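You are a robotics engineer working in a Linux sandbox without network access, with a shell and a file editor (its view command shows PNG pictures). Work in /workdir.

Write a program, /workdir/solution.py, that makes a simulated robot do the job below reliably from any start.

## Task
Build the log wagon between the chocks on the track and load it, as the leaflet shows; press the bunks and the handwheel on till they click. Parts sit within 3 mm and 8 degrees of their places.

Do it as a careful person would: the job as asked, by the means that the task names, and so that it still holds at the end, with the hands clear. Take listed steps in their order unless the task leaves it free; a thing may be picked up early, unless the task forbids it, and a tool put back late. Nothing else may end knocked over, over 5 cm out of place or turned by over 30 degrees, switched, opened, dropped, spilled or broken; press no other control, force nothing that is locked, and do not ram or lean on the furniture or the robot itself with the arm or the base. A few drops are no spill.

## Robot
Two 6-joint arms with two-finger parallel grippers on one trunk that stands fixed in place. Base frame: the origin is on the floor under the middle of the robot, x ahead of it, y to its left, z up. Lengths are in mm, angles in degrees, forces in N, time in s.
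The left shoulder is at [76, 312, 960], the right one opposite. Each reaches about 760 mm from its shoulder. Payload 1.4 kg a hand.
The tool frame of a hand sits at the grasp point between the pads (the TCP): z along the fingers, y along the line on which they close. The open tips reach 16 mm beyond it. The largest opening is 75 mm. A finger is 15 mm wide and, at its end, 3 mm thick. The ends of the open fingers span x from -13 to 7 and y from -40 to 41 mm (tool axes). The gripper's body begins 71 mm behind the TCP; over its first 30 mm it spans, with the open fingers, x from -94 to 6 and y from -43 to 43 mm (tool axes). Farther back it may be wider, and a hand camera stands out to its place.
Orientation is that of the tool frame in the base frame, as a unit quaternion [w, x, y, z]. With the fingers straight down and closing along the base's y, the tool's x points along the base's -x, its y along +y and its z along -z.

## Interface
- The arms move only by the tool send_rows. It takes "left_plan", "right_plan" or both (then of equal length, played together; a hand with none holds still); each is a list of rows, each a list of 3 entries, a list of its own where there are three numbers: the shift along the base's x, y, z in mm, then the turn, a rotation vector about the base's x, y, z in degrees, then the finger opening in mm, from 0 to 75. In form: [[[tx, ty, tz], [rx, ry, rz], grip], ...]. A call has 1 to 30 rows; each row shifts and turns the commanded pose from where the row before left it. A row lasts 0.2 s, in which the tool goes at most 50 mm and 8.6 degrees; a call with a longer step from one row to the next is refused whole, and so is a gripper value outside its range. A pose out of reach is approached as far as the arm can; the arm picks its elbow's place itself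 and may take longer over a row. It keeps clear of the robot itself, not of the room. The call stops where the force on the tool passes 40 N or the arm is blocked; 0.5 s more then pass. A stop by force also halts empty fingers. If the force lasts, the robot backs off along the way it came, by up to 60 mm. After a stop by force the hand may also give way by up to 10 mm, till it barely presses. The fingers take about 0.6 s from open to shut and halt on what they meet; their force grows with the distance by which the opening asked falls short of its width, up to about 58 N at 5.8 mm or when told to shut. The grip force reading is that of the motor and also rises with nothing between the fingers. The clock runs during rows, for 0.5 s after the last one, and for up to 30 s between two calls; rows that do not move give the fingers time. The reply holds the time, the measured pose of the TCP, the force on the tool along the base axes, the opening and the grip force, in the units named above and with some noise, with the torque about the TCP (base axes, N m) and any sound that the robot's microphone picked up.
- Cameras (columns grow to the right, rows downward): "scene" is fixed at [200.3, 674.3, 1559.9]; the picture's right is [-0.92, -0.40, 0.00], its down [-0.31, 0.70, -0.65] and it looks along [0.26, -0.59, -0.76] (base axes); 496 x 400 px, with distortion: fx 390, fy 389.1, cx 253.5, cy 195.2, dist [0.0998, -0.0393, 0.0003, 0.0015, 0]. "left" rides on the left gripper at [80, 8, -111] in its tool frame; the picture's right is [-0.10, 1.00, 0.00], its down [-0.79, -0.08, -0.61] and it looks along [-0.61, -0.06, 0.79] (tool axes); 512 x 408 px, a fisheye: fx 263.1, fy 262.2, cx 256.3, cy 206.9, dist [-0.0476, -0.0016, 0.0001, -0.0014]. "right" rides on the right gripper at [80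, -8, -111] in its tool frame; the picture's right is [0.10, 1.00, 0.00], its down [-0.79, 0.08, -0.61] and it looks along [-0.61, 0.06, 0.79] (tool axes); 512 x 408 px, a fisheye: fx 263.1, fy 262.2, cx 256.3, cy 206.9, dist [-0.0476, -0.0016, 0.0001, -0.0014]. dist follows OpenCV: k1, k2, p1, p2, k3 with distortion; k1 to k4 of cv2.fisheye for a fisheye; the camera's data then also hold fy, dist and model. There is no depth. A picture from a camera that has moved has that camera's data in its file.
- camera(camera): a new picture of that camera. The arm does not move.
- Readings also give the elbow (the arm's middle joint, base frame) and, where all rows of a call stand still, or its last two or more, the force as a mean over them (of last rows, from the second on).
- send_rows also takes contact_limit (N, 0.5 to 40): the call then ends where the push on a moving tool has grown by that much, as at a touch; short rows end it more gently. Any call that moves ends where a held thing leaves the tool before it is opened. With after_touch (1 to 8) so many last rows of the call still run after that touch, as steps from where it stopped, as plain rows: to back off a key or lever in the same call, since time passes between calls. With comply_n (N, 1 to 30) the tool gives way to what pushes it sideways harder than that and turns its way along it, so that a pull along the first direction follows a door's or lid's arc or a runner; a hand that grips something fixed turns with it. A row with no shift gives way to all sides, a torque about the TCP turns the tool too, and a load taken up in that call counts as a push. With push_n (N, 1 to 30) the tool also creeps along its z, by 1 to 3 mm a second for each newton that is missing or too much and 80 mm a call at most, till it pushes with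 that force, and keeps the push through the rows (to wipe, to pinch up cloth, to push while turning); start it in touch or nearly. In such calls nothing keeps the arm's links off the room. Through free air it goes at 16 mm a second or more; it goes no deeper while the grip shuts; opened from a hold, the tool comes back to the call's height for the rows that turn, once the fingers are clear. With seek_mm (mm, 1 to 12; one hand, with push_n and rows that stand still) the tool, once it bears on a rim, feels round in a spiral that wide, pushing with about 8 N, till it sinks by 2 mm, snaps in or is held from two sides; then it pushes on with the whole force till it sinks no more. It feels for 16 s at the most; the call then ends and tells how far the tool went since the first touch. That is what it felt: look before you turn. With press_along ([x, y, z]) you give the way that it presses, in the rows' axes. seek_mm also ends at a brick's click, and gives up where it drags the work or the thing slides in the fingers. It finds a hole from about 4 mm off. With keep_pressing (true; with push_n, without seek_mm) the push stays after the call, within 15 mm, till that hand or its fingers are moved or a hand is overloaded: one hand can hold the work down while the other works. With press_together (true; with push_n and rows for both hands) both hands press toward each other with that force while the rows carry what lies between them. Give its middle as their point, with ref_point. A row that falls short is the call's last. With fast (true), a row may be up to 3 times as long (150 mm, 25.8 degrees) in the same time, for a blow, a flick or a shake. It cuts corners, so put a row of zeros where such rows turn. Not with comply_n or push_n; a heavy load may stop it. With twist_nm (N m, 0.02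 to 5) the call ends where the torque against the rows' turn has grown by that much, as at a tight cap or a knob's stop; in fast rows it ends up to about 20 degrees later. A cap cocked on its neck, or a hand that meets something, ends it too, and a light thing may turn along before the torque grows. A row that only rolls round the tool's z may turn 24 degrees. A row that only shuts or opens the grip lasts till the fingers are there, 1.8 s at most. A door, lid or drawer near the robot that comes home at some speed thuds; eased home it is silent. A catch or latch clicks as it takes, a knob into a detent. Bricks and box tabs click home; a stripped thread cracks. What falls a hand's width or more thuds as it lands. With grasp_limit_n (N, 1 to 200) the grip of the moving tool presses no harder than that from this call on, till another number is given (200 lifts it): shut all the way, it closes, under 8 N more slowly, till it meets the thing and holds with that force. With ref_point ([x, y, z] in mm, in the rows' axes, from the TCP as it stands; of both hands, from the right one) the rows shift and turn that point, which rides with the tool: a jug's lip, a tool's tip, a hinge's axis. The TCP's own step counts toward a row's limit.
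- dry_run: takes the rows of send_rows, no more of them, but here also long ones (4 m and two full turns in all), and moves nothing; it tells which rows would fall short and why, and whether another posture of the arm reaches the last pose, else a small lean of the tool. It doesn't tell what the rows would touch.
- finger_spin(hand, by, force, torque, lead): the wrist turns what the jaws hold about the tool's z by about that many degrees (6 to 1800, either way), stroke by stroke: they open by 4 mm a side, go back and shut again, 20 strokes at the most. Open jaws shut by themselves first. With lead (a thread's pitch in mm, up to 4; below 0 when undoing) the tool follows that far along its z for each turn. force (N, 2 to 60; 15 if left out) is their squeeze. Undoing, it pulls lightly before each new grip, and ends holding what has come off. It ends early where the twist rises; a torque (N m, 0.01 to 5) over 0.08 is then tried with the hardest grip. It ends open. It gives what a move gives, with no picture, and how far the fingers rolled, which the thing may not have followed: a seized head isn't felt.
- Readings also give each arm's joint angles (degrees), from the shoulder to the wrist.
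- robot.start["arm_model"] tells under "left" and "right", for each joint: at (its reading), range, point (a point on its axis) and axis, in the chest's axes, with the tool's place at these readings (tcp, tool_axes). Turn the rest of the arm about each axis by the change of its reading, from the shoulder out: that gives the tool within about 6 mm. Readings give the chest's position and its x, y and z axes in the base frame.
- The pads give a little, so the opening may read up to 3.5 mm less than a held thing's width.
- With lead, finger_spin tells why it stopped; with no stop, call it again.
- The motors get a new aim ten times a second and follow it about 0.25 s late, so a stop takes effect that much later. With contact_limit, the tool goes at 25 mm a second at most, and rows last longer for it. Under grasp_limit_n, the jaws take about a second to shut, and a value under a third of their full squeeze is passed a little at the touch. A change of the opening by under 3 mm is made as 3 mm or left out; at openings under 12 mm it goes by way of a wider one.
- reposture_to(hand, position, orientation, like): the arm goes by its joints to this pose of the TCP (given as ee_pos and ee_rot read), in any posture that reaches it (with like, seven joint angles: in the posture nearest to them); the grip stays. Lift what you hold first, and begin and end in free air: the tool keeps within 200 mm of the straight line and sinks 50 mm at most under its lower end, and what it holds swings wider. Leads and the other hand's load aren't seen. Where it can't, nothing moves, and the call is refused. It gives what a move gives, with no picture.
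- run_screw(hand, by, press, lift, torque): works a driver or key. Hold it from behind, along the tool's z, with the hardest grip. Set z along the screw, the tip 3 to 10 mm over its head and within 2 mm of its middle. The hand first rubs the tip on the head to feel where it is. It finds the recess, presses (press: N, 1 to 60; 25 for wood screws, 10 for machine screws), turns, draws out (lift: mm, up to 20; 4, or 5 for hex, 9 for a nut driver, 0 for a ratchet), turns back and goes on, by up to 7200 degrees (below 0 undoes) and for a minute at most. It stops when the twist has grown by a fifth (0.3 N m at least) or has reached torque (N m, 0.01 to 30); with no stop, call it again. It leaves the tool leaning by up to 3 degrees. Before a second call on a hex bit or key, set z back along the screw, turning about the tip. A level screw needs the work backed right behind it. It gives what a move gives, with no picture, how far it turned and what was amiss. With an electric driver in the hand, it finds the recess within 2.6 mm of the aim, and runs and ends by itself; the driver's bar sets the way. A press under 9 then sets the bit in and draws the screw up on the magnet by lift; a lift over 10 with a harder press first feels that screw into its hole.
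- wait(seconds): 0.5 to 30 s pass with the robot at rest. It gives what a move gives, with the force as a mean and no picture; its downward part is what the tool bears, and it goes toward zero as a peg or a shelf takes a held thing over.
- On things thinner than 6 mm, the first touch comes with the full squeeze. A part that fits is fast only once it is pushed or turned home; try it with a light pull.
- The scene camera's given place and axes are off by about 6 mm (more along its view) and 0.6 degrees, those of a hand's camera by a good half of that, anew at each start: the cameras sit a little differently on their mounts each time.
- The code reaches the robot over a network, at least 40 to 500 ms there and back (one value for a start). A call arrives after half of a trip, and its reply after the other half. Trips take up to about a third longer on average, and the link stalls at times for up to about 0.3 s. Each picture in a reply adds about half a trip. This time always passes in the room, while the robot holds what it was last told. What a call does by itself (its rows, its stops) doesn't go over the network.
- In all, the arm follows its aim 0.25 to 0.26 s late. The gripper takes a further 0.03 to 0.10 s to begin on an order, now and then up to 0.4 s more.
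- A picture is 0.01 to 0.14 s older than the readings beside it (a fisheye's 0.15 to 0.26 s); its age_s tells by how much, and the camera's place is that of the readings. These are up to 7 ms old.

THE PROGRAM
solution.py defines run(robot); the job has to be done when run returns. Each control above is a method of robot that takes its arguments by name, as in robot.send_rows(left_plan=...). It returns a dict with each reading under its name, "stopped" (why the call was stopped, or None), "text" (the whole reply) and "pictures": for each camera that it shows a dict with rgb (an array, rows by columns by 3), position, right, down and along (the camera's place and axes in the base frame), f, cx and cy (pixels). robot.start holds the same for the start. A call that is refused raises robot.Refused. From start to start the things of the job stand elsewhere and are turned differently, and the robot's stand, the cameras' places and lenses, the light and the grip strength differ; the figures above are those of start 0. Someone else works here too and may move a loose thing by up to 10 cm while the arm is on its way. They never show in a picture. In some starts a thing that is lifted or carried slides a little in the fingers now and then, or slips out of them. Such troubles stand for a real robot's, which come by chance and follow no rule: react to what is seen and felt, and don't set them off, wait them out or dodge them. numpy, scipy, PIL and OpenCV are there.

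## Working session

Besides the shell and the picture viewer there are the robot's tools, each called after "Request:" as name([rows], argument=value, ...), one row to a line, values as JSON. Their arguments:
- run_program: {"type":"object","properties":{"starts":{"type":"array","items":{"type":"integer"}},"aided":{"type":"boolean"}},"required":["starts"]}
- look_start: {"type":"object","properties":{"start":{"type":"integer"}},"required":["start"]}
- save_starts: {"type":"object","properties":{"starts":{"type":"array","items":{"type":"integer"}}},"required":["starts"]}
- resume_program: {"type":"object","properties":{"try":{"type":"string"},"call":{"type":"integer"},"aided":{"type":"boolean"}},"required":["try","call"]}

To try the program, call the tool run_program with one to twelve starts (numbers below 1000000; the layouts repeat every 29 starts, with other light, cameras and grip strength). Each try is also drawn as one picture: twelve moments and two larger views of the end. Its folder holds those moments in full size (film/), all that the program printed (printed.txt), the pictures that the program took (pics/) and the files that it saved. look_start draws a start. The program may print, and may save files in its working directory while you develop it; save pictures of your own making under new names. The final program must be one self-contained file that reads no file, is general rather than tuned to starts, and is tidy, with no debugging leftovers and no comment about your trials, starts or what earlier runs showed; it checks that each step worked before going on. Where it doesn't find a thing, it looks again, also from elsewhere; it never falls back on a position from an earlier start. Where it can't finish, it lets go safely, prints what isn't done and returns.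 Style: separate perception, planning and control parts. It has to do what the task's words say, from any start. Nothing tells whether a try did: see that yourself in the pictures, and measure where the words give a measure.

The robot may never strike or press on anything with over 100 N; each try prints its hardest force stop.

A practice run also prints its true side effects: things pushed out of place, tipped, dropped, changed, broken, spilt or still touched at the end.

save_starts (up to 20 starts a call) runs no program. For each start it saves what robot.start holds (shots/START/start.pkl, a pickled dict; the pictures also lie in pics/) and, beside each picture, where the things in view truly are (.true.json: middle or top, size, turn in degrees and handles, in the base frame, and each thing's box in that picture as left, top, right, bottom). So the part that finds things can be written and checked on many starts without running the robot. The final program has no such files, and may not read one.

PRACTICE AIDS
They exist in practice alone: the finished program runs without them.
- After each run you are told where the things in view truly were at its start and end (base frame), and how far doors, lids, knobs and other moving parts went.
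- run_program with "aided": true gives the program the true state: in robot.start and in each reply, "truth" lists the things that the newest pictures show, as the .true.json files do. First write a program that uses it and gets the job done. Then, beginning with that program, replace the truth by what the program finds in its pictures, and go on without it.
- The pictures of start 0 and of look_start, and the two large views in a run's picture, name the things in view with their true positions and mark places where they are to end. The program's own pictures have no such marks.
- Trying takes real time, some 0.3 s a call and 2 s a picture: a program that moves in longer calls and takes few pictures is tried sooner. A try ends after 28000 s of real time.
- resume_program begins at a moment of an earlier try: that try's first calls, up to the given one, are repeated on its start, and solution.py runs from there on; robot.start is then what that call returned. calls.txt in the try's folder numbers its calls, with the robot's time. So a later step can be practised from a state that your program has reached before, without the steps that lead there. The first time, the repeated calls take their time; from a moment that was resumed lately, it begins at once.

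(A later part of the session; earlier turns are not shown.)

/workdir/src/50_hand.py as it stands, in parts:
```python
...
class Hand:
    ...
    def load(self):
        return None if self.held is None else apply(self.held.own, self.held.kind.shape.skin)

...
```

View /workdir/start0/pics/000_scene.png

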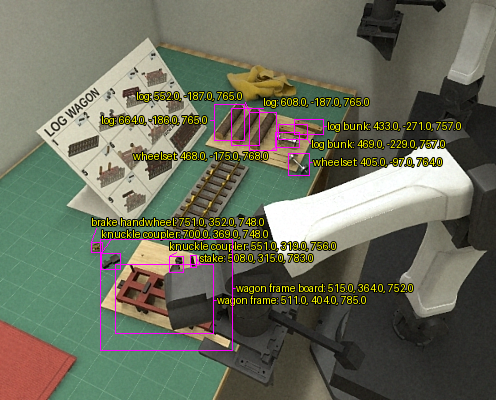

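```bash
cd /workdir; cat src/16_register.py; cat runs/031_start4/log.txt | cut -c1-220 | head -70; python -c "
import json
d=json.load(open('shots/0/pics/000_scene.true.json')) if __import__('os').path.exists('shots/0/pics/000_scene.true.json') else None
print(str(d)[:1500])"; ls shots/0 shots/0/pics
```

```text
# ======================================================================================================
# Perception: placing each picture in the room
# ======================================================================================================

STEADY = np.diag(np.r_[[0.12] * 3, np.radians([0.03] * 3)] ** 2)


def measure_mount(views, nominal):
    """The camera's pose on the gripper, from the fingers' silhouettes; None if they don't show well."""
    fits, prior = [], spread_prior([4, 4, 4, 0.2, 0.2, 0.2])
    in_tool = [copy.copy(view) for view in views]
    for view in in_tool:
        view.pose = nominal
    for across, down in itertools.product((-4, 0, 4), repeat=2):
        first = pose(nominal[:3, :2] @ [across, down])
        fits.append(fit_shape(views[0].fingers, first, in_tool, prior, anchor=np.eye(4)))
    best = max(fits, key=lambda fit: fit.support)
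    return inverse(best.pose) @ nominal if best.support > 0.5 else None


def combined(prior, information):
    """The covariance left by a prior and a picture, no picture being trusted beyond its own steadiness."""
    return np.linalg.inv(prior + np.linalg.solve(np.eye(6) + information @ STEADY, information))


def register(view, expected, covariance, origin):
    """Places the view by the mat's grid, or else where it was expected. Gives the grid's origin, if known."""
    def turned_to(rot):
        twist = rotvec(rot @ expected[:3, :3].T)
        return nudged(expected, covariance[:, 3:] @ np.linalg.solve(covariance[3:, 3:], twist))

    view.pose, view.covariance, view.share = expected, covariance, 0.0
    marks = grid_marks(view)
    if marks is None:
        return origin
    widths, prior, fits = (4, 3, 2, 1.5, 1, 0.7, 0.5, 0.5), np.linalg.inv(covariance), []
    if origin is not None:
        fits.append((*fit_grid(marks, expected, origin, widths, expected, prior), origin))
    if not fits or fits[0][2] < 0.75:
        levelled = level_by_lines(marks, expected[:3, :3])
        for rot in (levelled, *(about(axis, 2.5 * s) @ levelled for axis in (EX, EY) for s in (-1, 1))):
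            guess, corner = search_grid(marks, turned_to(rot), origin)
            fits.append((*fit_grid(marks, guess, corner, widths, guess, prior / 4), corner))
            if fits[-1][2] > 0.75:
                break
    camera, information, share, corner = max(fits, key=lambda fit: fit[2])
    slip = (turned_to(camera[:3, :3]) - camera)[:2, 3]
    if origin is None:
        corner = corner + slip
    else:
        slip -= wrapped(slip, GRID)
    camera = shifted(camera, np.r_[slip, 0])
    surprise = difference(camera, expected)
    if share < 0.6 or surprise @ prior @ surprise > 150:
        return origin
    view.pose, view.covariance, view.share = camera, combined(prior, information), share
    return corner
[236 0s] TRANSFER coupler left cost 0.48 [ 0.    0.01 -1.  ] [ 0.01 -0.   -1.  ]
[241 4s]   look 241 left share 0.98 innov [ 0.42  0.38  2.07 -0.21 -0.17  0.32] doubt 0.21
[241 4s]       coupler 0.72/124 own moved [ 0.15  0.1   0.05 -0.24  0.68 -0.88] at [476.04 283.19 750.02]
[244 4s]   look 244 left share 0.97 innov [ 0.1  -1.49 -0.14  0.06 -0.01 -0.21] doubt 0.20
[244 4s]       coupler 0.64/121 own moved [-0.17 -0.09 -0.02 -0.73  0.52 -0.26] at [475.87 283.1  750.  ]
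[250 4s]   look 250 left share 0.97 innov [ 0.28  0.16 -1.25  0.05 -0.08  0.03] doubt 0.20
[250 4s]       coupler 0.72/97 own moved [-2.56  0.    2.12 -0.76 -1.43 -0.09] at [476.05 281.14 769.96]
[250 4s] held 17.4
[255 6s]   look 254 left share 0.96 innov [ 1.54 -1.05  1.44 -0.56 -0.54  0.06] doubt 0.24
[255 6s]   look 255 right share 0.84 innov [-0.1   0.45 -1.29 -0.48 -0.29  0.4 ] doubt 0.30
[255 6s]       coupler 0.67/98 0.58/71 own moved [ 0.84 -0.01 -1.3   0.88 -0.23 -0.11] at [424.33 218.98 826.72]
[255 6s]       frame 0.80/278 0.72/201 own moved [-0.06 -0.41 -0.01 -0.27 -0.07 -0.04] at [422.44  96.82 774.9 ]
[258 7s]   look 257 left share 0.96 innov [ 0.17  1.09 -0.01  0.14  0.07  0.03] doubt 0.21
[258 7s]   look 258 right share 0.88 innov [ 0.05 -0.03 -0.01  0.01  0.01  0.01] doubt 0.27
[258 7s]       coupler 0.68/97 0.63/20 own moved [ 0.93  0.06 -0.76  0.22  1.76  0.07] at [424.37 223.75 811.56]
[258 7s]       frame 0.80/253 0.68/201 own moved [ 0.06 -0.07 -0.05 -0.13 -0.    0.  ] at [422.4   96.81 774.79]
[274 8s]   look 273 left share 0.97 innov [-0.26  0.24 -1.28 -0.    0.16  0.59] doubt 0.21
[274 8s]   look 274 right share 0.88 innov [-0.12  0.1  -0.24  0.01  0.04  0.05] doubt 0.26
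[274 8s]       coupler 0.73/81 0.43/5 own moved [-0.3   0.14  0.24 -0.91 -0.55  0.21] at [422.17 222.15 809.13]
[274 8s]       frame 0.82/253 0.68/202 own moved [ 0.13  0.1   0.08 -0.04 -0.05  0.02] at [422.52  96.73 774.82]
[279 8s] align (np.float64(0.055852865709049467), np.float64(1.1896806824484543))
[285 8s]    left -0.38923934253853076 [-0.9  0.7  1.2] [-0.04  0.17  3.11 -1.15  0.69  0.23]
[287 8s]   look 286 left share 0.96 innov [ 0.12 -0.06  0.08  0.    0.   -0.06] doubt 0.21
[287 9s]   look 287 right share 0.89 innov [-0.18 -0.   -0.41 -0.01  0.01  0.03] doubt 0.26
[287 9s]       coupler 0.69/64 0.00/0 own moved [-1.17 -0.02  1.36 -0.33  0.07  0.37] at [422.7  223.22 798.39]
[287 9s]       frame 0.81/248 0.67/201 own moved [-0.06  0.02 -0.06 -0.16 -0.03 -0.11] at [422.51  96.83 774.78]
[287 9s] rel [-1.03  0.    1.94 -1.32  0.65 -0.11] frame [-0.61 -0.04 -0.18 -0.14  0.58 -0.07]
[290 9s]    left -0.6880207925159993 [1.1 1.3 1.1] [ 0.15 -0.08 -0.57 -1.25  0.81 -0.04]
[292 9s]   look 291 left share 0.96 innov [-0.12  0.92 -0.35  0.1  -0.01  0.01] doubt 0.21
[292 9s]   look 292 right share 0.88 innov [ 0.02  0.09  0.26  0.1  -0.06  0.01] doubt 0.26
[292 9s]       coupler 0.69/61 0.00/0 own moved [-0.69 -0.29  0.61 -0.53 -0.41 -1.11] at [422.76 223.69 794.93]
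[292 9s]       frame 0.82/247 0.71/203 own moved [ 0.38  0.16  0.03  0.07 -0.04  0.  ] at [422.65  96.52 774.83]
[292 9s] rel [-1.81 -0.02 -1.47 -1.85  1.37  1.07] frame [-0.47 -0.36 -0.14 -0.18  0.5  -0.06]
[292 9s] before release [-1.81 -0.02 -1.47 -1.85  1.37  1.07]
[301 10s]   look 300 left share 0.95 innov [ 1.01 -0.23  0.9  -0.09 -0.08  0.01] doubt 0.22
[301 10s]   look 301 right share 0.90 innov [-0.09  0.01 -0.31 -0.03 -0.   -0.  ] doubt 0.26
[301 10s]       coupler 0.65/90 0.00/0 own moved [ 1.07 -0.2   0.02  0.41 -2.09  0.3 ] at [422.36 222.65 795.13]
[301 10s]       frame 0.82/260 0.72/205 own moved [-0.02 -0.18 -0.01 -0.03  0.1   0.07] at [422.56  96.57 774.81]
[301 10s] RESULT coupler [-0.74 -0.22 -1.46 -1.46 -0.73  1.34] [-126.04   -0.22   20.54]
[301 10s] == checkpoint c180 call 301
[301 10s] TRANSFER coupler left cost 1.61 [-0.01 -0.17 -0.99] [-0.   -0.18 -0.98]
[307 11s]   look 307 left share 0.90 innov [ 1.52  0.96  0.86  0.01 -0.37  0.26] doubt 0.31
[307 11s]       coupler 0.72/110 own moved [-0.1   0.18  0.2  -0.12  0.11 -0.77] at [412.35 309.22 749.15]
[310 12s]   look 310 left share 0.89 innov [-0.25 -0.33  0.31  0.15  0.04 -0.18] doubt 0.28
[310 12s]       coupler 0.72/114 own moved [-0.19  0.65  0.69 -0.17  1.24 -0.01] at [412.16 309.87 749.85]
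[321 12s]   look 321 left share 0.90 innov [ 0.43  0.07 -0.18  0.07 -0.07  0.04] doubt 0.26
[321 12s]       coupler 0.58/99 own moved [-0.6  -0.09  1.49 -0.4   2.49  1.68] at [414.64 308.99 770.42]
[321 12s] held 17.2
[325 13s]   look 324 left share 0.97 innov [ 0.07  1.46 -2.18  1.01 -0.5  -0.17] doubt 0.24
[325 13s]   look 325 right share 0.93 innov [ 0.47  0.64  2.56  0.14 -0.24  0.47] doubt 0.40
[325 13s]       coupler 0.64/100 0.60/111 own moved [ 0.4   0.23 -1.02 -0.68 -2.36 -0.45] at [423.42 -24.8  821.73]
[325 13s]       frame 0.80/302 0.68/645 own moved [ 0.04  0.52 -0.46 -0.09 -0.06 -0.17] at [423.03  96.45 774.34]
[330 14s]   look 329 left share 0.97 innov [ 0.57  0.88 -0.36  0.06 -0.12  0.03] doubt 0.22
[330 14s]   look 330 right share 0.92 innov [ 0.36 -0.17 -0.32 -0.19  0.12 -0.03] doubt 0.34
[330 14s]       coupler 0.66/87 0.60/102 own moved [ 0.19  0.09 -0.16 -0.62 -0.5   0.21] at [423.78 -28.5  811.41]
[330 14s]       frame 0.76/301 0.67/653 own moved [-0.67 -0.22  3.7  -0.22  4.57 -0.11] at [422.95  97.03 778.18]
[346 15s]   look 345 left share 0.97 innov [-0.71  1.08 -1.34  0.24  0.14  0.08] doubt 0.22
[346 15s]   look 346 right share 0.93 innov [-0.04 -0.31  0.49  0.11 -0.07  0.05] doubt 0.34
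[346 16s]       coupler 0.64/81 0.61/105 own moved [ 0.4   0.02 -0.02  0.19  2.24 -0.31] at [421.58 -29.   802.68]
[346 16s]       frame 0.79/274 0.66/598 own moved [-0.84 -0.56 -3.15  0.39 -4.16  0.51] at [422.55  97.81 774.89]
[355 16s]   look 354 left share 0.97 innov [ 0.82  0.12  0.16  0.02 -0.18 -0.04] doubt 0.23
[355 16s]   look 355 right share 0.92 innov [-0.08  0.13 -0.02 -0.05  0.03  0.02] doubt 0.33
[355 16s]       coupler 0.67/84 0.67/96 own moved [-0.19  0.07  0.   -0.21 -0.76  0.08] at [423.72 -27.74 810.98]
[355 16s]       frame 0.80/296 0.67/621 own moved [ 0.1  -0.11 -0.44 -0.13 -0.31 -0.12] at [422.54  97.64 774.41]
[360 17s] align (np.float64(0.7957771442012314), np.float64(0.6843199392429861))
[365 17s]    left 2.5615284690750286 [-1.5  1.5  1.3] [ 0.39  0.74  6.06  0.64 -0.69 -0.05]
[367 17s]   look 366 left share 0.97 innov [ 0.56 -0.3   0.18  0.07 -0.1   0.03] doubt 0.21
[367 18s]   look 367 right share 0.93 innov [ 0.13  0.2   0.06  0.03 -0.01  0.  ] doubt 0.33
[367 18s]       coupler 0.62/66 0.63/101 own moved [-0.03  0.19  0.15 -0.77 -0.74  0.44] at [424.48 -28.37 802.59]
[367 18s]       frame 0.81/299 0.66/583 own moved [ 0.14  0.21 -0.1  -0.07  0.01 -0.01] at [422.8   97.43 774.3 ]
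{'time_s': 0.0, 'things': [{'name': 'wheelset', 'centre': [405.0, -97.0, 764.0], 'size': [36.0, 76.0, 36.0], 'yaw': -116.0, 'tilt': 11, 'foot_top_z': [739.0, 789.0], 'box': [288, 153, 309, 175]}, {'name': 'wheelset', 'centre': [468.0, -175.0, 768.0], 'size': [36.0, 76.0, 36.0], 'yaw': -89.0, 'tilt': 0, 'foot_top_z': [750.0, 786.0], 'box': [275, 132, 299, 147]}, {'name': 'wagon frame', 'centre': [511.0, 404.0, 785.0], 'size': [248.0, 76.0, 71.0], 'yaw': 5.0, 'tilt': 0, 'foot_top_z': [750.0, 821.0], 'box': [115, 264, 213, 333]}, {'name': 'knuckle coupler', 'centre': [551.0, 319.0, 756.0], 'size': [40.0, 18.0, 12.0], 'yaw': -85.0, 'tilt': 0, 'foot_top_z': [750.0, 762.0], 'box': [169, 256, 183, 272]}, {'name': 'knuckle coupler', 'centre': [700.0, 369.0, 748.0], 'size': [40.0, 18.0, 12.0], 'yaw': 62.0, 'tilt': 0, 'foot_top_z': [742.0, 754.0], 'box': [101, 253, 120, 269]}, {'name': 'stake', 'centre': [398.0, 305.0, 783.0], 'size': [8.0, 8.0, 60.0], 'yaw': -85.0, 'tilt': 0, 'foot_top_z': [753.0, 813.0]}, {'name': 'stake', 'centre': [434.0, 308.0, 783.0], 'size': [8.0, 8.0, 60.0], 'yaw': -85.0, 'tilt': 0, 'foot_top_z': [753.0, 813.0]}, {'name': 'stake', 'centre': [471.0, 311.0, 783.0], 'size': [8.0, 8.0, 60.0], 'yaw': -85.0, 'tilt': 0, 'foot_top_z': [753.0, 813.0]}, {'name': 'stake', 'centre': [508.0, 315.0, 783.0], 'size': [8.0, 8.0, 60.0], 'yaw': -85.0, 'tilt': 0, 'foot_top_z': [753.0, 813.0], 'box': [190, 255, 196, 267]}, {'name': 'log', 'centre': [664.0, -186.0, 765.0], 'size': [
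shots/0:
pics
start.pkl

shots/0/pics:
000_left.json
000_left.png
000_left.true.json
000_right.json
000_right.png
000_right.true.json
000_scene.json
000_scene.png
000_scene.true.json
```

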